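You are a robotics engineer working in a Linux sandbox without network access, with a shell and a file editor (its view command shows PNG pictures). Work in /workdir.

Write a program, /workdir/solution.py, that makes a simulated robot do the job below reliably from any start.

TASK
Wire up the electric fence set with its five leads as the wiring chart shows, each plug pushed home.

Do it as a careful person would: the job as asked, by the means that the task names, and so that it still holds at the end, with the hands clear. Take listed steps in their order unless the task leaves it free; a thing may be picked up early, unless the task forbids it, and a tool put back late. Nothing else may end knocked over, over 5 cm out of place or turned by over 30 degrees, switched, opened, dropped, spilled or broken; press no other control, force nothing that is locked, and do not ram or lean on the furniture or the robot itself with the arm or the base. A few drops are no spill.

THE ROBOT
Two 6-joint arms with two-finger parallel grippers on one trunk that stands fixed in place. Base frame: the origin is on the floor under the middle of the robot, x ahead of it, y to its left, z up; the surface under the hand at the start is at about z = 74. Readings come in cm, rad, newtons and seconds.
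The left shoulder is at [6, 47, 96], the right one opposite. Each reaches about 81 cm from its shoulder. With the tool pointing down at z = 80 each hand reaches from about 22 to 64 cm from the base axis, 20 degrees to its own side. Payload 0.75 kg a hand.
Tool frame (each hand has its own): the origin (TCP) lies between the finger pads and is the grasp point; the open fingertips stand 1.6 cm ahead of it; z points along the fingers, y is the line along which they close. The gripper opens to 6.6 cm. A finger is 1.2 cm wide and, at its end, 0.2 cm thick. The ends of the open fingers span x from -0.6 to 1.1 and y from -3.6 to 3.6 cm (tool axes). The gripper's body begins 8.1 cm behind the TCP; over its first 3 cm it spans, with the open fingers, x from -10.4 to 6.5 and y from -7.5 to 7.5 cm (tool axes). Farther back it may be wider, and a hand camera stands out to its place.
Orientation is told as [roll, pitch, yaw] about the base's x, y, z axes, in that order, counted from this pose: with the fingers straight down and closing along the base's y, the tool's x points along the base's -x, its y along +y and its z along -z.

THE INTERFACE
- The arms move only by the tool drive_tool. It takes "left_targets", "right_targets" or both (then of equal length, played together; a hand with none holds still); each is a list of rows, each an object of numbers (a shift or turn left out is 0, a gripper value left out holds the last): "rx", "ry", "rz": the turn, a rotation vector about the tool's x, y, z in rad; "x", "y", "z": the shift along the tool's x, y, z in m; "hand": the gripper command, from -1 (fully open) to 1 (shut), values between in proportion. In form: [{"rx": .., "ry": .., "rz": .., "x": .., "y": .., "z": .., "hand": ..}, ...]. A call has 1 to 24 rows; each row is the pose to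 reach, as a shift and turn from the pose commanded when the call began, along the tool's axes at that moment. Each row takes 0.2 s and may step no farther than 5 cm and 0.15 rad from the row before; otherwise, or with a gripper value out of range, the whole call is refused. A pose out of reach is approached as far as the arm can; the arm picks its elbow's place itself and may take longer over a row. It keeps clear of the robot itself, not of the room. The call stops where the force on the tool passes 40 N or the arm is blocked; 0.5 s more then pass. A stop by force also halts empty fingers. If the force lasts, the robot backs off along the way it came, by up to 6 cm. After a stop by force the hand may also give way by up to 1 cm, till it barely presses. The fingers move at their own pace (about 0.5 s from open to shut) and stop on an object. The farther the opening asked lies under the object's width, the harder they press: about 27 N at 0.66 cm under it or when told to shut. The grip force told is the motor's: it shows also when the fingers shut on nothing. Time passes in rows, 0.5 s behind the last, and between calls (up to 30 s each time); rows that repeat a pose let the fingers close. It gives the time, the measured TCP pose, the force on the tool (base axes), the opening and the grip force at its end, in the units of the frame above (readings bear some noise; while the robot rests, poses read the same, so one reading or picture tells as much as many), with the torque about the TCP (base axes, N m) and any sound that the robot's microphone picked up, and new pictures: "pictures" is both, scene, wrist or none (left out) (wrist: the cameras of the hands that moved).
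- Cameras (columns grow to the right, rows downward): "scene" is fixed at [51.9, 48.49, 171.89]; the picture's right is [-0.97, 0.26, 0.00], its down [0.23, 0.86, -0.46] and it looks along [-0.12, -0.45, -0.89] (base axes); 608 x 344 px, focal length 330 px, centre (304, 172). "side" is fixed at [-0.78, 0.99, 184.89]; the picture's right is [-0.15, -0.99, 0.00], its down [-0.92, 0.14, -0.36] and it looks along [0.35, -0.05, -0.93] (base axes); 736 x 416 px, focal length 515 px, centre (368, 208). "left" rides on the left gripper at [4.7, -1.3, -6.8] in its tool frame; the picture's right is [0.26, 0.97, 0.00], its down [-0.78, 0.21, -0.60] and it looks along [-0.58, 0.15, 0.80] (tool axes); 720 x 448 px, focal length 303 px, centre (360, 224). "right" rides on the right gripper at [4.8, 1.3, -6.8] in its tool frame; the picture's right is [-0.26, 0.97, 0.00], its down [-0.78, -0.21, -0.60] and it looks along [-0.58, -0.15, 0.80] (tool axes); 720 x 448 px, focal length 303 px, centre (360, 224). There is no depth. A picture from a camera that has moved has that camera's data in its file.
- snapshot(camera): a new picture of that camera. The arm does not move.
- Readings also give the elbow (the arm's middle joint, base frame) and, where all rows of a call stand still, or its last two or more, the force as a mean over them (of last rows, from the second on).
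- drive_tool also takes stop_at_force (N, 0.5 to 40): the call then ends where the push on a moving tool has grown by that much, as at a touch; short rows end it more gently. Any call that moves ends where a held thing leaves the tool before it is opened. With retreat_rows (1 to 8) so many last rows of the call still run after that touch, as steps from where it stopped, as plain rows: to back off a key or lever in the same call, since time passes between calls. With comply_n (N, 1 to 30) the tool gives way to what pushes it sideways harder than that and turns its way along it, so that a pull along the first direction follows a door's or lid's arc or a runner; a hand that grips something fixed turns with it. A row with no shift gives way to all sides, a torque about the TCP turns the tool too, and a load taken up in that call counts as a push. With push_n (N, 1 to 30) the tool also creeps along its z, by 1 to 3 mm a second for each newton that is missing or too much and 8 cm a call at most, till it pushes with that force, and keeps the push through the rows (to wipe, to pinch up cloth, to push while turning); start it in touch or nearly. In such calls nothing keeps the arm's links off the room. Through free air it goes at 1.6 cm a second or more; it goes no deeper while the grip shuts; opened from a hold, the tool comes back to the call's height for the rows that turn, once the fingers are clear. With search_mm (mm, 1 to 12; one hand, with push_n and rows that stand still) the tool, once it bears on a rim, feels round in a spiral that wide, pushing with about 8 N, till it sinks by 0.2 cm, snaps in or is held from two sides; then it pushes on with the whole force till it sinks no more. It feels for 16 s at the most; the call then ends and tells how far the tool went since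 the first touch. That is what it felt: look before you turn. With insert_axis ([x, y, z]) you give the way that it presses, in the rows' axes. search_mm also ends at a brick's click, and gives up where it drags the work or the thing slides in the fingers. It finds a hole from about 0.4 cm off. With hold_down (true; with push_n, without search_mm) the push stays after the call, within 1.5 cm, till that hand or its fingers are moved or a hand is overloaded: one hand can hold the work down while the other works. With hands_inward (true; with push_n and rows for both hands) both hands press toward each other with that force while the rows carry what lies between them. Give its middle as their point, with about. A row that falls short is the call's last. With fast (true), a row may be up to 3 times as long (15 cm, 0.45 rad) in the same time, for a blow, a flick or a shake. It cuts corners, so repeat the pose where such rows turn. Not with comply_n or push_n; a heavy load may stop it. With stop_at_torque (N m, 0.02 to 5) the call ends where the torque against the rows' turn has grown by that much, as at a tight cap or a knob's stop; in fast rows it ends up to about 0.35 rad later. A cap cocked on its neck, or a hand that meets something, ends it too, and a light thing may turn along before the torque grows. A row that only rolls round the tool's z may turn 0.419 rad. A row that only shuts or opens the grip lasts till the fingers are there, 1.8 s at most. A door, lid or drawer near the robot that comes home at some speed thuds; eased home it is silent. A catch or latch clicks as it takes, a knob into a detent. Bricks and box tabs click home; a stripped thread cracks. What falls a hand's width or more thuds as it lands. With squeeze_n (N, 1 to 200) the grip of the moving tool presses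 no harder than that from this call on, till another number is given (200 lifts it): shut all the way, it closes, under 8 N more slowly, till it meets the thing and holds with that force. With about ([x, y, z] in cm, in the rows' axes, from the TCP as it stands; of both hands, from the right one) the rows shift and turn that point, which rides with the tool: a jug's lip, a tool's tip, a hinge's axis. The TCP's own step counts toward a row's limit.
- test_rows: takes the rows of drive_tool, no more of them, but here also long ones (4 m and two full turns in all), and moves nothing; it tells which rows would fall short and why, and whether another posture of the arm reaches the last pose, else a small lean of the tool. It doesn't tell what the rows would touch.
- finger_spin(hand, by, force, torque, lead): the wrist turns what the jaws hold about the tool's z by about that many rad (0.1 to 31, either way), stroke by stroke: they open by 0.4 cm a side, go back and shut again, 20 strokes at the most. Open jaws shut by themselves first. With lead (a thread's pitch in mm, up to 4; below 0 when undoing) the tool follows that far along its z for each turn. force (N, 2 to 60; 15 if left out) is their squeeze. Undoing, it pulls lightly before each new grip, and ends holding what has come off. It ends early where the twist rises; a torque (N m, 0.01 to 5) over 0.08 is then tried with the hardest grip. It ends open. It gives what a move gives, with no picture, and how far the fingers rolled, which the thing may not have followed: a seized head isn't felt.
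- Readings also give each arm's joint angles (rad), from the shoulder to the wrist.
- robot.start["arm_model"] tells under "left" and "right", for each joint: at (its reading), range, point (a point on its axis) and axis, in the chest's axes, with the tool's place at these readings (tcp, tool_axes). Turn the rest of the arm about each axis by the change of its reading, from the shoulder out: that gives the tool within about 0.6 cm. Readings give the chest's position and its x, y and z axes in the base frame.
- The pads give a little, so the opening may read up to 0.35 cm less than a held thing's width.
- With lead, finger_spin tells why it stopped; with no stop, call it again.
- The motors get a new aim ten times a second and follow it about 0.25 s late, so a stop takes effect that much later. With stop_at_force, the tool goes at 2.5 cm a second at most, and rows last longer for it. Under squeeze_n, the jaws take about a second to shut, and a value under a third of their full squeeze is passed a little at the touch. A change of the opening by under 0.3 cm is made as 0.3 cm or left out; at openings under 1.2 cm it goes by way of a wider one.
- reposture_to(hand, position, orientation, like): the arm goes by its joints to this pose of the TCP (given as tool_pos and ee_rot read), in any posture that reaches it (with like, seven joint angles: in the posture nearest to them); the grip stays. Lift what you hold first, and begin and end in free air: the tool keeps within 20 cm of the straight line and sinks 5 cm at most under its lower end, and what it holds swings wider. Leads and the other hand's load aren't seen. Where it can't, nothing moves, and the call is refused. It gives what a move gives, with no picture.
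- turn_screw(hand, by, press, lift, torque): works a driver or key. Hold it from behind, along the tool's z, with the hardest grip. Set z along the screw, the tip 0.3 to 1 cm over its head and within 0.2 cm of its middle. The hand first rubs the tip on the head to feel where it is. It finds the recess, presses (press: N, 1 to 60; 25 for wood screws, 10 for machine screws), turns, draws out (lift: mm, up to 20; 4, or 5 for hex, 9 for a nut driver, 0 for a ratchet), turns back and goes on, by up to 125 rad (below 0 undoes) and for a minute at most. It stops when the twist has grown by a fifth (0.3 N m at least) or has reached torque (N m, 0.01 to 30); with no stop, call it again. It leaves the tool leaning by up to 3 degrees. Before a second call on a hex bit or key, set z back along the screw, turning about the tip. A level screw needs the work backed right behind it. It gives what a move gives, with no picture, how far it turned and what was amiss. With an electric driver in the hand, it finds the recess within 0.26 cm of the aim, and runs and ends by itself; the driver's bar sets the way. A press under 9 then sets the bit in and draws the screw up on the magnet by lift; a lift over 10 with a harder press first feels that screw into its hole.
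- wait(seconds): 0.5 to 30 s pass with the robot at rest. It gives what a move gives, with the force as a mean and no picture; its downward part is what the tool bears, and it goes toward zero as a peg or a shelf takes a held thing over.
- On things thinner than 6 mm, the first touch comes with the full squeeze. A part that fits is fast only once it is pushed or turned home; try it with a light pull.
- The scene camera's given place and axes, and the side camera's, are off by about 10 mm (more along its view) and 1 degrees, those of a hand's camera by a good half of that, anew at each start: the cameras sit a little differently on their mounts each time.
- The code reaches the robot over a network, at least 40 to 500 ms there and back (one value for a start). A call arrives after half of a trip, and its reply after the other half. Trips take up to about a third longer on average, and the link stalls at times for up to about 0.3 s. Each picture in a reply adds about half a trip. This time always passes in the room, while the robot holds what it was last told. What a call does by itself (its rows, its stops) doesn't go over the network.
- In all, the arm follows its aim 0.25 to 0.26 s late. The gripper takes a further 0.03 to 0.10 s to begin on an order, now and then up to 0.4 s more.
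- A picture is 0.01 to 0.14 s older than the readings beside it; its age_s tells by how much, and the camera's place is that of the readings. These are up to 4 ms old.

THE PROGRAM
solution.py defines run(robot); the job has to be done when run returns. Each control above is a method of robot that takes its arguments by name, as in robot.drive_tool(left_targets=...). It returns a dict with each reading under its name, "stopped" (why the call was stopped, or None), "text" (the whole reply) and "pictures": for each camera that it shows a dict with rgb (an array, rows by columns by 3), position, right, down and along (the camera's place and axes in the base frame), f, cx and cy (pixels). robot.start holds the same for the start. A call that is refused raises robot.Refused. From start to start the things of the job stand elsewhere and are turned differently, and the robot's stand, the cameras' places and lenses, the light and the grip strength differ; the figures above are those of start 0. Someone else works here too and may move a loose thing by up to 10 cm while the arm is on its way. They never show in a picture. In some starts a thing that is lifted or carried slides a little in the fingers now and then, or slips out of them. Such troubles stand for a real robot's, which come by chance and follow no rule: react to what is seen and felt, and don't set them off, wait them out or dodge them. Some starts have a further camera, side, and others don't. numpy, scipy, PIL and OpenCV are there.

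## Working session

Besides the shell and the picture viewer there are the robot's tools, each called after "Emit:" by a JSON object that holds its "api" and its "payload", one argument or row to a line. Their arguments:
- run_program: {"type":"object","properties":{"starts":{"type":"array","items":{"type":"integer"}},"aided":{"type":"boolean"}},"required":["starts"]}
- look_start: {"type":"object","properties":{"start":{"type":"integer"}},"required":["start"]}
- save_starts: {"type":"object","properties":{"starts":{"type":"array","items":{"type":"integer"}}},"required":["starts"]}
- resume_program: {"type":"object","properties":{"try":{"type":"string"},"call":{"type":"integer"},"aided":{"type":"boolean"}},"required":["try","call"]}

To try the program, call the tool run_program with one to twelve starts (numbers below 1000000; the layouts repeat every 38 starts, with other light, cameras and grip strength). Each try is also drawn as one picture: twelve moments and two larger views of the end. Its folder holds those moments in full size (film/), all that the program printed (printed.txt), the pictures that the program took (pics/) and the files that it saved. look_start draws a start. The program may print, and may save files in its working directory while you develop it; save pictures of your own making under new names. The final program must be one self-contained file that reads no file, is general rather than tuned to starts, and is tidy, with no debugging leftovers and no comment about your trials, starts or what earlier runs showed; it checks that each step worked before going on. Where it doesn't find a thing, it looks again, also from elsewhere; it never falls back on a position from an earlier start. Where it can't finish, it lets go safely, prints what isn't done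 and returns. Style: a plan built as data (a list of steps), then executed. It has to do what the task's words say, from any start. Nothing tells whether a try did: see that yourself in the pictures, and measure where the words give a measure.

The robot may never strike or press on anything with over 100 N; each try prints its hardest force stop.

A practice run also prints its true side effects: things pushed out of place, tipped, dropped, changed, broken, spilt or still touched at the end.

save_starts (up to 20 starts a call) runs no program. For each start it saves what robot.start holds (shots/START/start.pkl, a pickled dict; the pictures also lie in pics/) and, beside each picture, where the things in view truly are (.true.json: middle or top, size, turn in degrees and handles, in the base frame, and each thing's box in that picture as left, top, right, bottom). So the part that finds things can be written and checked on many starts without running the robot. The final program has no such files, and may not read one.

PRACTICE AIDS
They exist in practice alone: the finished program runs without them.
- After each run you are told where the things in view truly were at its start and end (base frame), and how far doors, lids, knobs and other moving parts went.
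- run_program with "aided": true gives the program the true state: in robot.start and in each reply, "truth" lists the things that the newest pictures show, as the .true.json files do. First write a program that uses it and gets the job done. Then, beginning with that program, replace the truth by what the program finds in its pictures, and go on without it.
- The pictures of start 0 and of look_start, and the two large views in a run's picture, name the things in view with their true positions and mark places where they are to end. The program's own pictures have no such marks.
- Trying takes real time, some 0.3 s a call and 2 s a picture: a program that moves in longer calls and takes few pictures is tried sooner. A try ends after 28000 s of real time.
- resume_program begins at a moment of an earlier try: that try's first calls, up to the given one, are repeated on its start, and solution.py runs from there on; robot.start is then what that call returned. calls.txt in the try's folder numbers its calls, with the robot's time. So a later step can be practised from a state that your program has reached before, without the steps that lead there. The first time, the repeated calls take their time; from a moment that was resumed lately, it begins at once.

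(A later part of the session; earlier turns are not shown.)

```bash
cd /workdir; cat src/p3.py
```

```text
# ------------------------------------------------------------------------------------- one arm

FULL_OPENING = 6.6


class Trouble(Exception):
    """A step did not work; the message says what was seen or felt."""


class Arm:
    """An arm with its camera. Poses are true ones: the readings, corrected by what was seen."""

    def __init__(self, robot, side):
        self.robot, self.side = robot, side
        self.twist = np.eye(3)      # turns the tool's axes as read into the true ones
        self.mount = np.zeros(3)    # the camera's true place less the given one, in tool axes
        self.read(robot.start)
        self.aim = self.joints      # the commanded posture

    def read(self, reply):
        self.reply = reply
        self.place = np.array(reply[self.side + "_tool_pos"], float)
        turn = Rotation.from_euler("xyz", reply[self.side + "_ee_rot"]).as_matrix()
        self.axes_read = turn @ FINGERS_DOWN
        self.opening = reply[self.side + "_gripper_width"]
        self.force = np.array(reply[self.side + "_wrist_force"], float)
        joints = np.delete(np.array(reply[self.side + "_joint angles"], float), 2)
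        place, axes, _ = forward(self.side, joints)
        self.joints = joints + self.joint_step(joints, self.place - place,
                                               rotation_vector(self.axes_read @ axes.T))

    @property
    def axes(self):
        return self.twist @ self.axes_read

    @property
    def holds_plug(self):
        return 1.0 < self.opening < 1.5 and self.reply[self.side + "_finger_force"] > 5

    def posture(self, place, axes):
        return inverse(self.side, np.asarray(place, float), self.twist.T @ axes)

    def joint_step(self, joints, shift, turn, point=np.zeros(3)):
        """The small change of posture that shifts a tool point and turns the tool as asked."""
        weight = np.array([50, 50, 50, 250, 250, 250])
        slope = weight[:, None] * jacobian(self.side, joints, point)
        return np.linalg.solve(slope.T @ slope + 400 * np.eye(6),
                               slope.T @ (weight * np.r_[shift, turn]))

    def send(self, postures, opening=None, picture=False, **options):
        """Commands postures, one a row. Tells whether all of them were carried out."""
        for first in range(0, len(postures), 24):
            chunk = np.array(postures[first:first + 24])
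            origin, frame, _ = forward(self.side, self.aim)
            places, axes, _ = forward(self.side, chunk)
            moves = np.hstack([(places - origin) @ frame / 100, rotation_vector(frame.T @ axes)])
            rows = [dict(zip(("x", "y", "z", "rx", "ry", "rz"), move)) for move in moves.tolist()]
            if opening is not None:
                rows = [dict(row, hand=1 - 2 * opening / FULL_OPENING) for row in rows]
            wanted = "wrist" if picture and first + 24 >= len(postures) else "none"
            self.read(self.robot.drive_tool(**{self.side + "_targets": rows}, pictures=wanted,
                                            **options))
            self.aim = chunk[-1]
            log_call(self, len(rows), options)  #D
            if self.reply["stopped"] or "out of reach" in self.reply["text"]:
                self.aim = self.joints
                return False
        return True

    def follow(self, path, pace=3.0, settle=0, free=True, **options):
        """Goes along a fine path of postures, leading each joint by its play.

        pace is the largest step of a row. With free, the arm touches nothing at the end, so a
        lag beyond the play is the arm's sag and is left out of the next move.
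        """
        lead, rows = self.aim - self.joints, []
        places, axes, _ = forward(self.side, np.array(path))
        size = np.maximum(norm(np.diff(places, axis=0)) / pace,
                          norm(rotation_vector(axes[1:] @ np.swapaxes(axes[:-1], 1, 2))) / 0.11)
        size = np.maximum(size, abs(np.diff(path, axis=0)).max(1) / 0.16)
        along = np.r_[0, np.cumsum(size + 1e-9)]
        marks = np.linspace(0, along[-1], int(along[-1]) + 2)
        knots = np.array([np.interp(marks, along, joint) for joint in np.transpose(path)]).T
        for before, knot in zip(knots, knots[1:]):
            lead = np.where(abs(knot - before) > 7e-4, np.sign(knot - before) * JOINT_PLAY, lead)
            rows.append(knot + lead)
        done = self.send(rows + rows[-1:] * settle, **options)
        if free:
            self.aim = self.joints + np.clip(self.aim - self.joints, -JOINT_PLAY, JOINT_PLAY)
        return done

    def line(self, place, axes=None, start=None):
        """Postures along a straight, evenly turning way of the tool."""
        joints = self.joints if start is None else start
        origin, frame, _ = forward(self.side, joints)
        turn = np.zeros(3) if axes is None else rotation_vector(self.twist.T @ axes @ frame.T)
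        count = 2 + int(norm(place - origin) / 0.7 + norm(turn) / 0.04)
        path = [joints]
        for share in np.linspace(0, 1, count + 1)[1:]:
            here, now, _ = forward(self.side, path[-1])
            shift = origin + share * (place - origin) - here
            rest = rotation_vector(rotation(share * turn) @ frame @ now.T)
            path.append(path[-1] + self.joint_step(path[-1], shift, rest))

    def move(self, place, axes=None, within=np.inf, **options):
        """Goes straight to a pose, and makes up for it if it ends farther off than within."""
        for _ in range(3):
            if not self.follow(self.line(place, axes), **options):
                return False
            if norm(self.place - place) < within:
                break
        return True

    def nudge(self, point, shift, **options):
        """One small step of a tool point, with hardly any turn."""
        step = self.joint_step(self.joints, shift, np.zeros(3), point)
        return self.follow([self.joints, self.joints + step], **options)

    def grip(self, opening, rows=3, **options):
        """Sets the fingers; a stop by force halts them, so the order may have to be repeated."""
        return any(self.send([self.aim] * rows, opening, **options) for _ in range(3))

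    def relax(self):
        """Takes the command back to where the arm is, so that it presses on nothing."""
        self.send([self.joints])

    def push_down(self, force, rows):
        """Pushes straight down with a force. Tells whether something snapped."""
        self.send([self.aim] * rows, push_n=force, comply_n=1, insert_axis=(-self.axes[2]).tolist())
        downward = self.joint_step(self.joints, -Z_AXIS, np.zeros(3))
        self.aim = self.joints + JOINT_PLAY * np.clip(downward / 0.01, -1, 1)
        return "snap" in self.reply["text"]

    def view(self, faint=8.0):
        """What the hand camera sees now."""
        if self.side not in self.reply.get("pictures", {}):
            self.send([self.aim], picture=True)
        return View(self.reply["pictures"][self.side], self, faint)

    def view_in(self, reply):
        """An earlier reply's picture, placed by what is known of the camera now."""
        then = copy.copy(self)
        then.read(reply)
        return then.view()
```

```bash
cd /workdir; cat src/p4.py
```

```text
# ------------------------------------------------------------------------------------- planning

PICK_OPENING, LOOK_OPENING = 2.8, 1.3
GRIP_POINT = np.array([FINGER_MIDDLE, 0, 1.0])  # where a plug's axis is to cross the fingers
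GRIP_BACK = 1.15  # how far behind the plug's front it is to cross them
CAMERA, SIGHT = np.array([4.7, 0, -6.8]), np.array([-0.28, 0, 0.96])  # a free line of sight
OUTWARD = {"left": 1, "right": -1}
BLOCKED = 1000.0  # the cost of what cannot be done

GRIPPER = np.vstack([
    grid((-3, 3), np.linspace(-7.5, 7.5, 7), (-8.1, -10)),   # rails
    grid((-10.9, -8.6, -6.3), (-2.2, 0, 2.2), (-9.4, -13)),  # motor
    grid((4.7, 6.6), (-3.3, 0, 3.3), (-6, -8)),              # camera
    grid((-2.6, 2.6), (-3.8, 3.8), (-4.4,)),                 # roots of the fingers
    grid((-3, 3), (-3, 3), (-14, -18, -23)),                 # wrist
])
FINGERTIPS = grid((-0.1, 0.75), (-1.7, 1.7), (FINGER_END,))


@dataclass
class Grasp:
    """A way to take a plug: the angle from the fingers to the pin and the roll round the pin.

    Both may be arrays, for many grasps at once.
    """
    angle: float
    roll: float = 0.0
    cost: float = 0.0

    def down(self, plug):
        """The way across the plug along which the fingers go over it."""
        level = unit(np.cross(plug.axis, Z_AXIS) + 1e-9 * X_AXIS)
        roll = np.asarray(self.roll)[..., None]
        return np.cos(roll) * np.cross(plug.axis, level) - np.sin(roll) * level

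    def pose(self, plug):
        """The tool's place and axes: the plug deep in the fingers, but these above its floor."""
        angle, down = np.asarray(self.angle)[..., None], self.down(plug)
        x = np.sin(angle) * plug.axis - np.cos(angle) * down
        z = np.cos(angle) * plug.axis + np.sin(angle) * down
        axes = np.stack([x, np.cross(z, x), z], -1)
        place = plug.at(-GRIP_BACK) - axes @ GRIP_POINT
        lowest = place[..., 2:] + (axes[..., 2, :] @ FINGERTIPS.T).min(-1, keepdims=True)
        lift = np.maximum(0, plug.floor + 0.03 - lowest) / np.maximum(-down[..., 2:], 0.2)
        return place - lift * down, axes

    def hover(self, plug):
        place, axes = self.pose(plug)
        return place - 3.5 * axes[..., 2] + 1.5 * Z_AXIS, axes

    def held(self, plug):
        """The plug in the tool's frame."""
        place, axes = self.pose(plug)
        return Plug((plug.front - place) @ axes, plug.axis @ axes)


LEVELLING = Grasp(np.radians(52))
USUAL_HOLD = Grasp(np.radians(55)).held(Plug(np.zeros(3), X_AXIS))


def good_hold(held):
    """Whether a plug lies in the fingers so that it can be seen and pushed home."""
    angle = np.degrees(np.arctan2(held.axis[0], held.axis[2]))
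    back = (held.front[0] - FINGER_MIDDLE) / held.axis[0]
    return (held.merit > 0.3 and 40 < angle < 64 and 0.3 < back < 1.9
            and held.at(-back)[2] < 1.45 and held.tip[0] < 4.35)


class Room:
    """What the arms must keep clear of, and ways around it."""

    def __init__(self, board=(55, 27, 0)):
        self.sockets = dict(zip(SOCKET_NAMES, socket_row(board)))
        self.low, self.high = socket_row(board).min(0), socket_row(board).max(0)
        self.taken = set()  # the sockets with a plug in them

    def obstacles(self):
        far, low, high = 500, self.low, self.high
        boxes = [((-far, -far, 0), (far, far, TABLE)),
                 ((-far, -far, 0), (17.3, far, 85)),           # the robot's stand
                 ((high[0] + 8, -far, 0), (far, far, 102)),    # chart and solar panel
                 (low - [5.2, 5, 9], high + [5.2, 5, -5]),     # the board
                 (low - [3.7, 3.2, 9], high + [3.7, 3.2, 0])]  # the boxes
        boxes += [(self.sockets[name] - 0.8, self.sockets[name] + [0.8, 0.8, 5])
                  for name in self.taken]
        return np.array(boxes, float)

    def distance(self, points, skip_table=False):
        """The least distance of a set of points from the obstacles; negative inside one."""
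        boxes = self.obstacles()[int(skip_table):]
        out = np.maximum(boxes[:, 0] - points[..., None, :], points[..., None, :] - boxes[:, 1])
        return (norm(np.maximum(out, 0)) + np.minimum(out.max(-1), 0)).min((-1, -2))

    def clearance(self, arm, joints, extra=None):
        place, axes, elbow = forward(arm.side, joints)
        shape = GRIPPER if extra is None else np.vstack([GRIPPER, extra])
        points = place[..., None, :] + shape @ np.swapaxes(arm.twist @ axes, -1, -2)
        wrist = place - HAND * axes[..., 2]
        forearm = np.stack([wrist + share * (elbow - wrist) for share in (0, 0.3, 0.6)], -2)
        return np.minimum(self.distance(points), self.distance(forearm) - 3.5)

    def posture_cost(self, arm, joints):
        """High near the joints' limits, a stretched arm and obstacles."""
        room, joints = joint_room(joints), np.nan_to_num(joints)
        clearance, elbow = self.clearance(arm, joints), joints[..., 2]
        cost = (8 * np.maximum(0, 0.3 - room) + 6 * np.maximum(0, 0.8 - elbow)
                + 2 * np.maximum(0, 2 - clearance))
        return np.where((room > 0.06) & (clearance > 0.6) & (elbow > 0.33), cost, BLOCKED)

    def viewpoint(self, arm, target, distance, plane=None):
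        """A posture that shows a place from above, or from well outside a plane through it."""
        tilts = np.radians(grid(range(-50, 51, 10), range(-30, 41, 10), (0,)))
        axes = rotation(tilts) @ facing(-15 * OUTWARD[arm.side], 4)
        sights = axes @ SIGHT
        places = target - distance * sights - axes @ CAMERA
        postures = arm.posture(places, axes)
        rays = target - np.linspace(3, distance, 12)[:, None] * sights[:, None]
        costs = self.posture_cost(arm, postures) + 2 * norm(tilts)
        costs += 5 * (self.distance(rays, skip_table=True) < 0)
        costs += BLOCKED * ((places[:, 0] < 24) | (places[:, 2] < TABLE + 9))
        if plane is not None:
            costs += 12 * np.maximum(0, 0.6 - abs(sights @ plane))
        return postures[costs.argmin()], costs.min()

    def upright(self, arm, held, tip):
        """Postures that hold a plug upright with its tip at a place, and their costs."""
        yaws = np.arange(-42, 43, 7)
        axes = facing(0, -55)
        axes = about(2, np.radians(yaws)) @ turn_onto(axes @ held.axis, -Z_AXIS) @ axes
        postures = arm.posture(tip - axes @ held.tip, axes)
        return postures, self.posture_cost(arm, postures) + (yaws / 28) ** 2

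    def insertions(self, arm, held, socket):
        """Postures for the first look at a socket, and the costs of plugging in from them."""
        postures, costs = self.upright(arm, held, socket + [-5.5, 0, 2.5])
        seated, last_costs = self.upright(arm, held, socket - [0, 0, 1.5])
        return postures, np.maximum(costs, last_costs) + BLOCKED * (wrist_turn(postures, seated) > 2)

    def onward_cost(self, arm, postures, socket):
        """The cost of plugging in what is held in each of these postures."""
        ends, costs = self.insertions(arm, USUAL_HOLD, socket)
        return (costs + 0.25 * wrist_turn(postures[:, None], ends)).min(1)

    def grasp(self, arm, plug, socket=None):
        """The best grasp of a plug: for plugging it into socket or, with none, for moving it."""
        angles = (55, 60) if socket is not None else (80, 90, 70, 60, 100, 110, 120)
        rolls = [0] + [sign * roll for roll in (5, 10, 15, 22, 30, 45, 60, 80, 100) for sign in (1, -1)]
        angle, roll = np.radians(grid(angles, rolls)).T
        grasps = Grasp(angle, roll)
        place, axes = grasps.pose(plug)
        postures = np.array([arm.posture(place, axes), arm.posture(*grasps.hover(plug))])
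        costs = self.posture_cost(arm, postures).max(0) + 2 * abs(angle - angle[0]) + abs(roll)
        costs += BLOCKED * (wrist_turn(*postures) > 1.5)
        shallow = norm(place + axes @ GRIP_POINT - plug.at(-GRIP_BACK))
        costs += 12 * np.maximum(0, shallow - 0.12) + BLOCKED * (shallow > 0.5)
        tips = place[:, None] + FINGERTIPS @ np.swapaxes(axes, 1, 2)
        costs += 5 * np.maximum(0, 0.6 - self.distance(tips, skip_table=True))
        if socket is not None:
            costs += self.onward_cost(arm, postures[0], socket)
        best = costs.argmin()
        return Grasp(angle[best], roll[best], costs[best])

    def way(self, arm, goal, held=None, tether=None):
        """A clear path to a posture: straight there if that is free, otherwise higher up.

        tether is the place at which the held plug's cord is fast, and the cord's length.
        """
        extra = FINGERTIPS if held is None else np.vstack([FINGERTIPS, held.tip, held.rear])
        ends = np.array([arm.joints, goal])
        needed = min(2.0, self.clearance(arm, ends, extra).min() - 0.25)
        places, best = forward(arm.side, ends)[0], (-np.inf, None)
        for height in (0, 82, 86, 90, 95, 102):
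            first, last = (arm.line(np.r_[place[:2], max(place[2], height)], start=joints)
                           for place, joints in zip(places, ends))
            path = np.vstack([first, swing(arm.side, first[-1], last[-1]), last[::-1]])
            room = joint_room(path).min() - min(0.03, joint_room(ends).min() - 0.01)
            slack = min(self.clearance(arm, path, extra).min() - needed, 20 * room)
            if tether is not None:
                place, axes, _ = forward(arm.side, path)
                span = norm(place + arm.twist @ axes @ held.rear - tether[0])
                slack = min(slack, max(tether[1], span[0], span[-1]) + 0.3 - span.max())
            if slack >= 0:
                return path
            best = max(best, (slack, path), key=lambda entry: entry[0])
        if best[0] + needed < min(0.3, needed):
            raise Trouble("no clear way for the arm")
        return best[1]
```

```bash
cd /workdir; cat src/p5.py
```

```text
# -------------------------------------------------------------------------------------- the job


@dataclass(frozen=True)
class Lead:
    colour: str
    sockets: tuple
    cord: float  # how far the cord reaches between the boots without pulling


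WIRING_CHART = [
    Lead("yellow", ("PAINEL SOL", "REGULADOR SOL"), 26.0),
    Lead("blue", ("BATERIA 12 V", "REGULADOR BAT"), 26.0),
    Lead("black", ("REGULADOR CARGA", "ELETRIFICADOR 12 V"), 19.0),
    Lead("red", ("ELETRIFICADOR CERCA", "TESTE CERCA"), 26.0),
    Lead("green", ("ELETRIFICADOR TERRA", "TESTE TERRA"), 26.0),
]
CERTAIN = 0.36  # the merit from which a sighting counts as a plug
DETOUR = 3.0    # the cost of turning a plug in the fingers before it is taken to its socket
TOUCH = 9.5     # the upward force that tells a touch from the joints' friction


class Job:
    def __init__(self, robot):
        self.arms = {side: Arm(robot, side) for side in OUTWARD}
        self.room = Room()
        self.loose = {lead: [] for lead in WIRING_CHART}  # where the loose plugs were last seen
        self.tried = collections.Counter()  # how often an arm has set out for a socket

    def open_sockets(self, lead):
        return [name for name in lead.sockets if name not in self.room.taken]

    def anchor(self, lead):
        """Where the cord leaves the lead's seated plug, if there is one."""
        return next((Plug(self.room.sockets[name], -Z_AXIS).rear for name in lead.sockets
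                     if name in self.room.taken), None)

    # moving

    @staticmethod
    def check(arm, done):
        if not done:
            raise Trouble(f"the {arm.side} arm stopped: {arm.reply['stopped'] or 'out of reach'}")

    def travel(self, arm, goal, **options):
        if joint_room(goal) < 0:
            raise Trouble(f"the {arm.side} arm does not reach there")
        self.check(arm, arm.follow(self.room.way(arm, goal), 3.5, **options))

    def carry(self, arm, lead, held, goal):
        anchor = self.anchor(lead)
        tether = None if anchor is None else (anchor, lead.cord)
        self.check(arm, arm.follow(self.room.way(arm, goal, held, tether), 2.0))

    def park(self, side):
        arm = self.arms[side]
        goal = arm.posture([34, 50 * OUTWARD[side], 104], FINGERS_DOWN)
        if abs(goal - arm.joints).max() > 0.15:
            self.travel(arm, goal)

    def take_arm(self, side):
        """One arm works at a time, the other waits at its own end of the table."""
        self.park("left" if side == "right" else "right")
        return self.arms[side]

    def look_at(self, arm, target, distance=38, plane=None, opening=LOOK_OPENING):
        goal, cost = self.room.viewpoint(arm, target, distance, plane)
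        if cost >= BLOCKED:
            raise Trouble(f"the {arm.side} arm has no place to look from")
        self.travel(arm, goal, opening=opening, settle=1, picture=True)
        return arm.view()

    def sink(self, arm, place, axes, way):
        """Goes the last bit to a pose in small steps along a way, or till the fingers touch."""
        self.check(arm, arm.move(place - 0.6 * way, axes, pace=0.6))
        for _ in range(12):
            miss = place - arm.place
            left = miss @ way
            if left < 0.05 or arm.force[2] > TOUCH:
                break
            step = min(left, 0.2) * way + 0.5 * (miss - left * way)
            self.check(arm, arm.nudge(np.zeros(3), step))
        log("   sunk, miss", (arm.place - place) @ axes, "up %.2f" % ((place - arm.place) @ way), "Fz", arm.force[2])  #D
        arm.relax()

    # finding things

    def calibrate(self, arm, y):
        """Finds where the hand's camera sits on its mount."""
        for x in (30, 34, 27):
            wide = self.look_at(arm, np.array([x, y, TABLE]), opening=FULL_OPENING)
            arm.grip(LOOK_OPENING, 4, picture=True)
            shift, support = find_camera_mount([wide, arm.view()])
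            log("mount", arm.side, shift, "%.2f" % support)  #D
            if support > 0.45:
                arm.mount = arm.mount + shift
                return
        raise Trouble(f"the {arm.side} camera does not show the fingertips")

    def survey(self):
        """Finds the board, how each camera is turned, and the loose plugs."""
        sightings, replies = [], []
        for side, y, nearest in (("right", -30, 6), ("left", 16, 3)):
            arm = self.take_arm(side) if side == "left" else self.arms[side]
            self.calibrate(arm, y)
            replies.append((side, arm.reply))
            own = []
            for x, aside in ((40, 0), (49, 0), (58, 0), (53, 10), (45, -10), (56, -8)):
                view = self.look_at(arm, np.array([x, y + aside, TABLE]))
                replies.append((side, arm.reply))
                if len(seen := identify_sockets(view)) >= 4:
                    own.append((side, view, seen))
                if len(own) >= 2:
                    break
            if not own:
                raise Trouble(f"the {side} camera finds no sockets")
            self.room = Room(fit_board(sightings + own)[0])
            view = self.look_at(arm, self.room.sockets[SOCKET_NAMES[nearest]], 17)
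            if len(seen := identify_sockets(view)) >= 4:
                own.append((side, view, seen))
            sightings += own
        board, twists = fit_board(sightings)
        log("board", board, {h: np.degrees(rotation_vector(t)) for h, t in twists.items()}, [(h[0], list(s)) for h, _, s in sightings])  #D
        self.room = Room(board)
        for side, twist in twists.items():
            self.arms[side].twist = twist
        views = [self.arms[side].view_in(reply) for side, reply in replies]
        for lead in WIRING_CHART:
            self.loose[lead] = distinct(
                [plug for view in views for plug in self.plugs_in(view, lead, (0,))])[:2]
            log("loose", lead.colour, [(p.middle, round(p.merit, 2)) for p in self.loose[lead]])  #D

    def plugs_in(self, view, lead, dips):
        """The lead's loose plugs on the table before the board."""
        low, high = self.room.low[:2] - [33, 30], self.room.high[:2] + [-2.5, 30]
        anchor = self.anchor(lead)
        return [plug for plug in find_plugs(view, lead.colour, low, high, TABLE, dips)
                if plug.merit > CERTAIN
                and (anchor is None or 5 < norm(plug.middle - anchor) < lead.cord + 7)]

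    def find_loose(self, lead):
        """Looks for the lead's loose plugs: where they should be first, then all around."""
        wanted = len(self.open_sockets(lead))
        x, y, _ = np.mean([self.room.sockets[name] for name in lead.sockets], 0)
        known = [plug.middle for plug in self.loose[lead]]
        spots = [np.mean(known, 0)] + known if wanted == len(known) == 2 else []
        spots += [np.array([x - back, y + aside, TABLE])
                  for aside in (0, 14, -14) for back in (13, 24, 6)]
        arm, found = self.take_arm("left" if y > 0 else "right"), []
        for spot in spots:
            if self.room.viewpoint(arm, spot, 38)[1] < BLOCKED:
                view = self.look_at(arm, spot)
                found = distinct(found + self.plugs_in(view, lead, DIPS if wanted == 1 else (0,)))
            if len(found) >= wanted:
                break
        log("found", lead.colour, [(p.middle, p.axis, round(p.merit, 2)) for p in found], "expected", known); log_truth(arm, lead.colour)  #D
        if not found:
            raise Trouble(f"no loose {lead.colour} plug is in sight")
        self.loose[lead] = found[:wanted]
        return found[:wanted]

    def size_up(self, arm, lead, plug):
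        """The plug's slant. It takes a second view, from the side."""
        for _ in range(3):
            view = self.look_at(arm, plug.middle, 22, plug.plane)
            near = [seen for seen in self.plugs_in(view, lead, DIPS)
                    if norm(seen.middle - plug.middle) < 12]
            if not near:
                raise Trouble(f"the {lead.colour} plug does not show from close by")
            seen, before = near[0], plug
            planes = np.array([before.plane, seen.plane])
            axis = unit(np.linalg.solve(planes.T @ planes + 0.01 * np.eye(3), seen.axis))
            log("   size up", seen.middle, seen.axis, "->", axis, "planes %.2f" % abs(planes[0] @ planes[1]))  #D
            plug = seen
            if abs((seen.middle - before.middle) @ before.plane) < 2 and axis[2] < 0.25:
                rise = max(0, -4 * axis[2] - 0.4) - max(0, -4 * seen.axis[2] - 0.4)
                sight = seen.middle - view.place
                start = Plug(seen.middle + sight * rise / sight[2] + axis * BODY_LENGTH / 2, axis)
                seen = fit_plug(view, start, seen.plane, (0.4, 0.3, 0.6, 0.01, 0.005), 1)
                log("   sized", seen.middle, seen.axis, "%.2f" % seen.merit); log_truth(arm, lead.colour)  #D
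                return seen
        raise Trouble(f"two views of the {lead.colour} plug disagree")

    @staticmethod
    def refind(arm, lead, plug, within):
        """The plug as the camera shows it from just above."""
        view, middle = arm.view(), plug.middle[:2]
        plugs = find_plugs(view, lead.colour, middle - within, middle + within, plug.floor,
                           (max(plug.dip, 0),))
        starts = [seen for seen in plugs if seen.merit > 0.3][:1] + [plug]
        seen = max((fit_plug(view, start, arm.axes[:, 1], (0.4, 0.3, 0.5, 0.1, 0.02), 1)
                    for start in starts), key=lambda seen: seen.merit)
        log("   refind", seen.middle, seen.axis, "moved", seen.middle - plug.middle, "%.2f" % seen.merit, len(starts))  #D
        if seen.merit < (0.3 if len(starts) > 1 else 0.42):
            raise Trouble(f"the {lead.colour} plug is no longer where it lay")
        return seen

    @staticmethod
    def see_held(arm, held):
        """The held plug in the tool's frame, as the camera shows it."""
        view, place, axes = arm.view(), arm.place, arm.axes
        guess = Plug(place + axes @ held.front, axes @ held.axis)
        seen = fit_plug(view, guess, np.cross(axes[:, 1], guess.axis), (0.3, 0.3, 0.05, 0.15, 0.02), 2)
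        held = Plug((seen.front - place) @ axes, seen.axis @ axes, seen.merit)
        log("   held", held.front, "back %.2f depth %.2f angle %.1f skew %.1f" % (b := (held.front[0] - FINGER_MIDDLE) / held.axis[0], held.at(-b)[2], np.degrees(np.arctan2(held.axis[0], held.axis[2])), np.degrees(held.axis[1])), "tip", held.tip, "%.2f" % held.merit)  #D
        return held

    # choosing

    def choose_grasp(self, arm, plug, socket):
        """The best grasp, be it one for plugging in or one after which the plug is levelled."""
        direct, detour = self.room.grasp(arm, plug, socket), self.room.grasp(arm, plug)
        detour.cost += DETOUR + self.room.insertions(arm, USUAL_HOLD, socket)[1].min()
        return min(direct, detour, key=lambda grasp: grasp.cost)

    def choose_plug(self, lead, plugs):
        """Which arm takes which of the loose plugs to which socket."""
        options = []
        for side, plug, name in itertools.product(self.arms, plugs, self.open_sockets(lead)):
            socket = self.room.sockets[name]
            cost = self.choose_grasp(self.arms[side], plug, socket).cost + 2 * self.tried[side, name]
            on_the_left = plug.middle[1] >= max(other.middle[1] for other in plugs)
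            if len(plugs) == 2 and on_the_left != (name == lead.sockets[0]):
                cost += 5  # the cord would cross itself
            options.append((cost + 0.05 * norm(plug.middle - socket), side, plug, name))
        cost, side, plug, name = min(options, key=lambda option: option[0])
        if cost >= BLOCKED:
            raise Trouble(f"no arm gets at a {lead.colour} plug")
        self.tried[side, name] += 1
        return side, plug, name

    def choose_spot(self, arm, lead, socket, avoid=()):
        """A free place on the table for levelling the held plug on its way to the socket."""
        anchor = self.anchor(lead)
        cords = [np.linspace(plugs[0].tip, plugs[-1].tip, 20) for other, plugs in self.loose.items()
                 if plugs and other != lead]
        others = np.vstack([np.zeros(3), *cords, *avoid])
        shifts = grid(np.arange(socket[0] - 25, socket[0] - 7.5, 1.5),
                      arm.place[1] + np.arange(-15, 16, 3), (0,))
        options = []
        for turn in np.radians(range(0, 360, 20)):
            plug = Plug((TABLE + BODY_RADIUS) * Z_AXIS, heading(turn))
            postures = np.array([arm.posture(place + shifts, axes)
                                 for place, axes in (LEVELLING.pose(plug), LEVELLING.hover(plug))])
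            costs = self.room.posture_cost(arm, postures).max(0) + BLOCKED * (wrist_turn(*postures) > 1.5)
            costs += 0.3 * wrist_turn(postures[1], arm.joints) + self.room.onward_cost(arm, postures[0], socket)
            costs += 0.08 * norm((shifts - arm.place)[:, :2])
            points = shifts[:, None] + np.linspace(plug.at(-6), plug.tip, 5)
            costs += 1.5 * np.maximum(0, 2.5 - norm(points[:, :, None] - others).min((1, 2)))
            costs += 5 * np.maximum(0, 1.5 - self.room.distance(points + 0.1 * Z_AXIS, skip_table=True))
            if anchor is not None:
                reach = shifts + plug.rear - anchor
                costs += 1 - unit(reach) @ plug.axis + 3 * np.maximum(0, norm(reach) - lead.cord + 3)
            options.append((costs.min(), Plug(plug.front + shifts[costs.argmin()], plug.axis)))
        cost, spot = min(options, key=lambda option: option[0])
        if cost >= BLOCKED:
            raise Trouble(f"no room to set the {lead.colour} plug down")
        log("spot", spot.front, spot.axis, "cost %.1f" % cost)  #D
        return spot

    # handling a plug

    def approach(self, arm, lead, plug, socket):
        """Hovers over a plug till it has been seen from where its best grasp begins."""
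        for _ in range(4):
            grasp = self.choose_grasp(arm, plug, socket)
            log("grasp", np.degrees([grasp.angle, grasp.roll]), "cost %.1f" % grasp.cost)  #D
            if grasp.cost >= BLOCKED:
                raise Trouble(f"the {lead.colour} plug lies out of the gripper's way")
            goal = arm.posture(*grasp.hover(plug))
            self.travel(arm, goal, opening=PICK_OPENING, settle=1, picture=True)
            before, plug = plug, self.refind(arm, lead, plug, 6)
            if norm(plug.middle - before.middle) < 2 and plug.axis @ before.axis > 0.98:
                break
        return plug, grasp

    def lift(self, arm, held):
        """Lifts the gripped plug off the table. Gives it in the tool's frame."""
        self.check(arm, arm.move(arm.place + 3.5 * Z_AXIS, pace=1.0, settle=1, picture=True))
        return self.see_held(arm, held)

    def pick(self, arm, lead, plug, grasp):
        """Takes a plug from just above it. Gives it in the tool's frame."""
        for _ in range(3):
            place, axes = grasp.pose(plug)
            self.check(arm, arm.move(place - 1.8 * grasp.down(plug), axes, pace=1.5, settle=1,
                                     picture=True))
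            plug = self.refind(arm, lead, plug, 2)
            (place, axes), down = grasp.pose(plug), grasp.down(plug)
            if norm(np.cross(place - arm.place, down)) < 0.6 and axes[:, 1] @ arm.axes[:, 1] > 0.99:
                break
        self.sink(arm, place, axes, down)
        arm.grip(0, 4, squeeze_n=200)
        if not arm.holds_plug:
            arm.grip(PICK_OPENING)
            raise Trouble(f"the fingers did not close on the {lead.colour} plug alone")
        return self.lift(arm, grasp.held(plug))

    def set_down(self, arm, lead, held, spot):
        """Draws the held plug onto the table till it lies flat; it turns in the eased fingers."""
        place, axes = LEVELLING.pose(spot)
        start = place + 3 * Z_AXIS - 2.5 * spot.axis
        self.carry(arm, lead, held, arm.posture(start, axes))
        arm.grip(0, 2, squeeze_n=7)
        self.check(arm, arm.move(place + 1.0 * Z_AXIS, axes, pace=0.7))
        self.sink(arm, place - 0.6 * Z_AXIS, axes, -Z_AXIS)

    def level(self, arm, lead, held, socket):
        """Brings the held plug to a good hold for plugging in."""
        used = []
        while not good_hold(held):
            if len(used) == 2:
                raise Trouble(f"the {lead.colour} plug does not sit well in the fingers")
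            spot = self.choose_spot(arm, lead, socket, used)
            used.append(spot.front)
            self.set_down(arm, lead, held, spot)
            arm.grip(0, 3, squeeze_n=200)
            held = self.lift(arm, LEVELLING.held(spot))
        return held

    def stand_upright(self, arm, lead, held, socket):
        """Stands the held plug upright and brings it in front of the socket."""
        goals, costs = self.room.insertions(arm, held, socket)
        costs = costs + 0.25 * wrist_turn(goals, arm.joints)
        if costs.min() >= BLOCKED:
            raise Trouble("the plug cannot be held upright over its socket")
        self.carry(arm, lead, held, goals[costs.argmin()])

    def bring_tip(self, arm, held, place, **options):
        axes = turn_onto(arm.axes @ held.axis, -Z_AXIS) @ arm.axes
        self.check(arm, arm.move(place - axes @ held.tip, axes, pace=1.0, **options))

    def see_both(self, arm, held, hole, spread):
        """The held plug and the socket's hole in one picture; None for a hole that is unclear.

        The arm's twist is set so that the socket's top is level.
        """
        held = self.see_held(arm, held)
        if not good_hold(replace(held, axis=unit(held.axis + 0.1 * Z_AXIS))):
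            raise Trouble("the plug has shifted in the fingers")
        found, normal, support = find_ring(arm.view(faint=3.0), hole, Z_AXIS, spread)
        log("   ring", found, "moved", found - hole, "tilt", np.degrees(normal[:2]), "%.2f" % support)  #D
        if support < 0.46 or norm((found - hole) / spread) > 4.5:
            return held, None
        level = turn_onto(normal, Z_AXIS)
        arm.twist = level @ arm.twist
        return held, arm.place + level @ (found - arm.place)

    def find_hole(self, arm, held, socket):
        """Comes up to the socket in two looks. Gives the held plug and the hole."""
        ahead = unit(arm.axes[:, 2] * [1, 1, 0])
        aside = np.cross(ahead, Z_AXIS) * OUTWARD[arm.side]
        hole = socket
        for spread, standpoints in (((0.7, 0.7, 0.35), ((5, 2.6, 2), (4, -2, 2), (3, 2.5, 2.5))),
                                    ((0.2, 0.2, 0.2), ((1.6, 1.5, 0.9), (2.2, -1.2, 1.2)))):
            for back, beside, up in standpoints:
                self.bring_tip(arm, held, hole - back * ahead + beside * aside + up * Z_AXIS,
                               settle=1, picture=True)
                held, seen = self.see_both(arm, held, hole, spread)
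                if seen is not None:
                    hole = seen
                    break
            else:
                raise Trouble("the socket does not show")
        return held, hole

    def lower(self, arm, held, aim):
        """Lowers the pin's tip on a point, keeping it lined up. Tells how deep it got."""
        held_back = 0.0
        for _ in range(22):
            miss = aim - arm.place - arm.axes @ held.tip
            depth, off = miss[2], norm(miss[:2])
            log("   miss", miss * 10, "held back %.2f" % held_back)  #D
            if depth > 0.45 or held_back > 0.4:
                break
            drop = 0.15 if off < 0.08 or not -0.35 < depth < 0.05 else 0.0
            height = arm.place[2]
            self.check(arm, arm.nudge(held.tip, 0.7 * miss * [1, 1, 0] - drop * Z_AXIS))
            if depth > -0.1:
                held_back = max(0, held_back + 0.8 * drop - (height - arm.place[2]))
        return depth

    def enter(self, arm, held, hole):
        """Lines the pin up with the hole and slides it in. Gives the held plug and the hole."""
        ahead = unit(arm.axes[:, 2] * [1, 1, 0])
        offsets = itertools.cycle((0.05, 0.0, 0.13, -0.08))
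        for _ in range(8):
            self.bring_tip(arm, held, hole + 0.65 * Z_AXIS)
            step = hole + 0.45 * Z_AXIS - arm.place - arm.axes @ held.tip
            self.check(arm, arm.nudge(held.tip, step, settle=1, picture=True))
            held, seen = self.see_both(arm, held, hole, (0.1, 0.1, 0.1))
            hole = hole if seen is None else seen
            off = norm((hole - arm.place - arm.axes @ held.tip)[:2])
            if off > 0.4 or arm.axes[2] @ held.axis > -np.cos(0.08):
                continue
            depth = self.lower(arm, held, hole - next(offsets) * ahead)
            log("   entry depth %.2f" % depth)  #D
            if depth > 0.1:
                arm.push_down(7, 8)
                depth = (hole - arm.place - arm.axes @ held.tip)[2]
                log("   light push depth %.2f" % depth)  #D
            if depth > 1.0:
                return held, hole
            arm.view()  #D
            self.check(arm, arm.move(arm.place + (depth + 0.9) * Z_AXIS, within=0.6, pace=0.6))
        raise Trouble("the pin does not find the hole")

    def press(self, arm, held, hole):
        """Pushes the entered plug down till it snaps home. Tells whether it did."""
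        for force in (24, 28):
            home = arm.push_down(force, 15)
            log("   push", force, "front over hole", (arm.place + arm.axes @ held.front - hole) * 10, home)  #D
            if home:
                break
        arm.push_down(1, 8)
        return home

    def let_go(self, arm):
        arm.grip(2.6)
        self.check(arm, arm.move(arm.place - 1.5 * arm.axes[:, 2] + 0.6 * Z_AXIS, within=0.7, pace=0.7))
        self.check(arm, arm.move(arm.place - 5 * arm.axes[:, 2], pace=1.5, picture=True))

    def plug_in(self, lead):
        """One try at getting one more plug of the lead home."""
        side, plug, name = self.choose_plug(lead, self.find_loose(lead))
        arm, socket = self.take_arm(side), self.room.sockets[name]
        log("plug in", lead.colour, name, side, plug.middle)  #D
        twist = arm.twist
        try:
            plug, grasp = self.approach(arm, lead, self.size_up(arm, lead, plug), socket)
            held = self.level(arm, lead, self.pick(arm, lead, plug, grasp), socket)
            self.stand_upright(arm, lead, held, socket)
            held, hole = self.enter(arm, *self.find_hole(arm, held, socket))
            home = self.press(arm, held, hole)
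            self.let_go(arm)
        except Trouble as trouble:
            log("TROUBLE", trouble)  #D
            self.recover(arm, lead, socket)
            raise
        finally:
            arm.twist = twist
        log_truth(arm, lead.colour)  #D
        self.room.taken.add(name)
        self.loose[lead] = []
        print(f"{lead.colour} plug in {name}: {'home' if home else 'NOT home'}")

    def recover(self, arm, lead, socket):
        """Puts down what the hand holds, and draws back."""
        if arm.holds_plug:
            arm.move(arm.place + 2.5 * Z_AXIS, within=1.0, pace=1.0)
            self.set_down(arm, lead, USUAL_HOLD, self.choose_spot(arm, lead, socket))
        arm.grip(PICK_OPENING, squeeze_n=200)
        if arm.place[2] < 90:
            arm.move(arm.place + 2 * Z_AXIS - 3 * arm.axes[:, 2], within=1.5, pace=1.5)


def run(robot):
    job = Job(robot)
    job.survey()
    order = sorted(WIRING_CHART, key=lambda lead: -np.mean([p.front[0] for p in job.loose[lead]] or [0]))
    for lead in order:
        for attempt in range(4):
            if job.open_sockets(lead):
                try:
                    job.plug_in(lead)
                except Trouble as trouble:
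                    print("TROUBLE", trouble)
    for side in OUTWARD:
        job.park(side)
```

```bash
cd /workdir; cat dev/build.py dev/devlog.py dev/dv.py dev/h1.py dev/plan_test.py dev/sum.sh dev/show.py dev/truth.py
```

```text
import sys,re
src=''.join(open(f'/workdir/src/{p}.py').read() for p in sys.argv[2:])
if sys.argv[1]=='final':
    src=''.join(l for l in src.splitlines(True) if not l.rstrip().endswith('#D'))
else:
    src=src.replace('import cv2\n','import cv2\nimport sys; sys.path.insert(0,"/workdir/dev"); from devlog import *; print=log; cv2.setNumThreads(1)\n',1)
    src=src.replace('import itertools\n','import os; os.environ["OPENBLAS_NUM_THREADS"]="1"; import itertools\n',1)
    src+='''
_run=run
def run(robot):
    try: _run(robot)
    except Exception:
        import traceback; log(traceback.format_exc()); builtins.print('CRASH')
'''
open('/workdir/solution.py','w').write(src.rstrip()+'\n')
import pickle, time, os, builtins, numpy as np, cv2
np.set_printoptions(precision=2,suppress=True,linewidth=200)
_F=[]; N=[0]; T0=time.time()
def log(*a):
    if not _F: _F.append(open('log.txt','w'))
    builtins.print(*a,file=_F[0],flush=True)
def log_call(arm,n,options):
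    import sys
    r=arm.reply; h=arm.side; N[0]+=1
    fw=sys._getframe(1).f_globals['forward']; p=fw(h,arm.aim)[0]
    extra=[l for l in r['text'].split('\n') if l and not l.startswith(('t:','left_','right_','chest','left joints','right joints','pictures'))]
    log(f"  [{N[0]}] t={r['t']:.0f} {h[0]} n={n} p={arm.place} e={arm.place-p} F={np.round(r[h+'_wrist_force']).astype(int)} w={arm.opening} q={arm.joints}",'PIC' if r.get('pictures') else '',r['stopped'] or '',' | '.join(extra)[:300] if (r['stopped'] or options or 'reach' in r['text'] or 'heard' in r['text']) else '')
    if r.get('pictures'):
        d={k:v for k,v in r.items() if k!='pictures'}; d['pictures']={c:dict(p,rgb=cv2.imencode('.png',p['rgb'])[1]) for c,p in r['pictures'].items()}
        d.update(side=h,twist=arm.twist,mount=arm.mount,n=N[0]); os.makedirs('d',exist_ok=True); pickle.dump(d,open(f'd/{N[0]:04d}.pkl','wb'))
def load(f):
    d=pickle.load(open(f,'rb'))
    for p in d['pictures'].values():
        if p['rgb'].ndim<3: p['rgb']=cv2.imdecode(p['rgb'],1)
    return d

def log_truth(arm,colour):
    T=[(t['name'][:3],t['centre'],t.get('yaw'),t.get('tilt')) for t in arm.reply.get('truth',[]) if 'plug' in t['name'] and colour in t['name']]
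    if T and colour: log('   truth',T)
import sys; sys.path.insert(0,'/workdir/dev'); sys.path.insert(0,'/workdir')
import numpy as np, cv2, glob, pickle, types, time
from devlog import load; from tile import tile
def module(*parts):
    m=types.ModuleType('S'); sys.modules['S']=m; src=''.join(open(f'/workdir/src/{p}.py').read() for p in parts)
    m.log_call=lambda *a:None; m.log=lambda *a:None; exec(compile(src,'S','exec'),m.__dict__); return m
def getarm(S,d,h=None,twist=None,mount=None):
    if isinstance(d,str): d=load(d)
    h=h or d['side']; a=S.Arm(types.SimpleNamespace(start=d),h)
    a.twist=d.get('twist',np.eye(3)) if twist is None else twist; a.mount=d.get('mount',np.zeros(3)) if mount is None else mount; return a
def getview(S,d,**k): return getarm(S,d,**k).view()
def draw(v,pts,box=None,k=3,pad=20):
    U=np.vstack([v.project(np.reshape(p,(-1,3))) for p in pts])
    if box is None: box=[max(0,int(U[:,0].min())-pad),max(0,int(U[:,1].min())-pad),max(30,int(U[:,0].max())+pad),max(30,int(U[:,1].max())+pad)]
    im=cv2.resize(v.image.astype(np.uint8)[box[1]:box[3],box[0]:box[2]],None,fx=k,fy=k,interpolation=cv2.INTER_CUBIC)
    for u in U: cv2.circle(im,tuple(np.round(((u-box[:2]+0.5)*k-0.5)*4).astype(int).tolist()),5,(255,0,255),-1,cv2.LINE_AA,2)
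    return im
from dv import *
S=module('p1','p2','p3','p4','p5')
st=pickle.load(open('../shots/0/start.pkl','rb'))
job=S.Job(types.SimpleNamespace(start=st))
import truth
# first plugs of all layouts
t0=time.time()
for i in range(0,38):
    T=truth.truth(i)
    s0=[t for t in T if 'socket' in t['name'] or 'PAINEL' in t['name']]
    if i==0: print({t['name'] for t in T})
    break
from dv import *
import truth, json
S=module('p1','p2','p3','p4','p5'); S.log_truth=lambda *a:None
def true_plugs(s):
    out={}
    for c in('yellow','blue','black','red','green'):
        P=sorted([t for t in truth.truth(s) if t['name']==c+' jack plug'],key=lambda t:-t['centre'][1]); out[c]=[]
        for t,base in zip(P,(90,-90)):
            a=S.heading(np.radians(base+t['yaw']-180)); out[c].append(S.Plug(np.array(t['centre'])+0.33*a,a))
    return out
def board_of(s):
    P=true_plugs(s); x=max(p.front[0] for c in('yellow','green') for p in P[c]); y=np.mean([p.front[1] for c in P for p in P[c]])
    known={0:(50,27.5),1:(50,32.5),2:(50,27.5),7:(60,22.5),8:(55,32.5),11:(60,22.5),13:(55,22.5),22:(50,27.5),26:(55,27.5),35:(50,37.5),6:(50,17.5),31:(55,32.5),19:(55,22.5)}
    return known.get(s,(max(50,5*round((x+7.5)/5)),5*round((y+36-2.5)/5)+2.5))
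if __name__=='__main__':
  for s in map(int,sys.argv[1:]):
    d=pickle.load(open(f'/workdir/shots/{s}/start.pkl','rb')); job=S.Job(types.SimpleNamespace(start=d)); job.room=S.Room((*board_of(s),0)); job.loose=true_plugs(s); out=f'{s} {board_of(s)}'; t0=time.time()
    for lead in sorted(S.LEADS,key=lambda l:(l.colour=='black',-np.mean([p.front[0] for p in job.loose[l.colour]]))):
        try:
            side,plug,name,via,after=job.choose_first(lead,job.loose[lead.colour]); arm=job.arms[side]; so=job.socket(name); other=job.socket([n for n in lead.sockets if n!=name][0])
            c1=job.grasp_cost(arm,plug,so); job.room.taken.append(so); c2=job.grasp_cost(job.arms[lead.sides[0]],after,other,so); c3=job.room.grasp(job.arms[lead.sides[0]],after).cost
            out+=f' | {lead.colour[:3]} {side[0]}{list(S.SOCKET_NAMES).index(name)} v{so[0]-via[0]:.0f} {min(c1,99):.1f} {min(c2,99):.1f}'+(f'({min(c3,99):.1f})' if c2>6 else ''); job.room.taken.append(other)
        except S.Trouble as e: out+=f' | {lead.colour} {e}'
    print(out,'%.1fs'%(time.time()-t0))
#!/bin/bash
# short summary of a run's log
for d in "$@"; do echo "== $d"; awk '/^  \[[0-9]+\]/{n=$1} /TROUBLE|^plug in|plug in [A-Z]|entry|^board|^spot|DETOUR|CRASH|Error/{print n, $0}' $d/log.txt | sed 's/via .*//; s/\[(.r., .*//' | cut -c1-140; done
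from dv import *
# show.py RUN N...  (whole pictures)
run=sys.argv[1]; ims=[]
for n in sys.argv[2:]:
    d=load(f'../runs/{run}/d/{int(n):04d}.pkl'); ims.append(d['pictures'][d['side']]['rgb'])
tile(ims,2,labels=sys.argv[2:],scale=1 if len(ims)<=4 else 0.85)
import json,glob,numpy as np
def truth(i):
    T={}
    for f in glob.glob(f'/workdir/shots/{i}/pics/*.true.json'):
        for t in json.load(open(f))['things']:
            T[(t['name'],tuple(t['centre']))]=t
    return list(T.values())
if __name__=='__main__':
    names=set()
    for i in range(38):
        T=truth(i)
        names|={t['name'] for t in T}
        s=f'{i:2d} '
        for c in ['yellow','blue','black','red','green']:
            P=sorted([t for t in T if t['name']==c+' jack plug'],key=lambda t:-t['centre'][1])
            s+=c[0:3]+' '+' '.join('(%4.0f,%4.0f)'%(t['centre'][0],t['centre'][1]) for t in P)+' %4.0f '%((P[0]['yaw'])%360-180)
        ch=([t for t in T if t['name']=='wiring chart']+[{'centre':0,'yaw':0}])[0]
        print(s,ch['centre'],ch['yaw'],P[0]['centre'][2])
    print(names)
```

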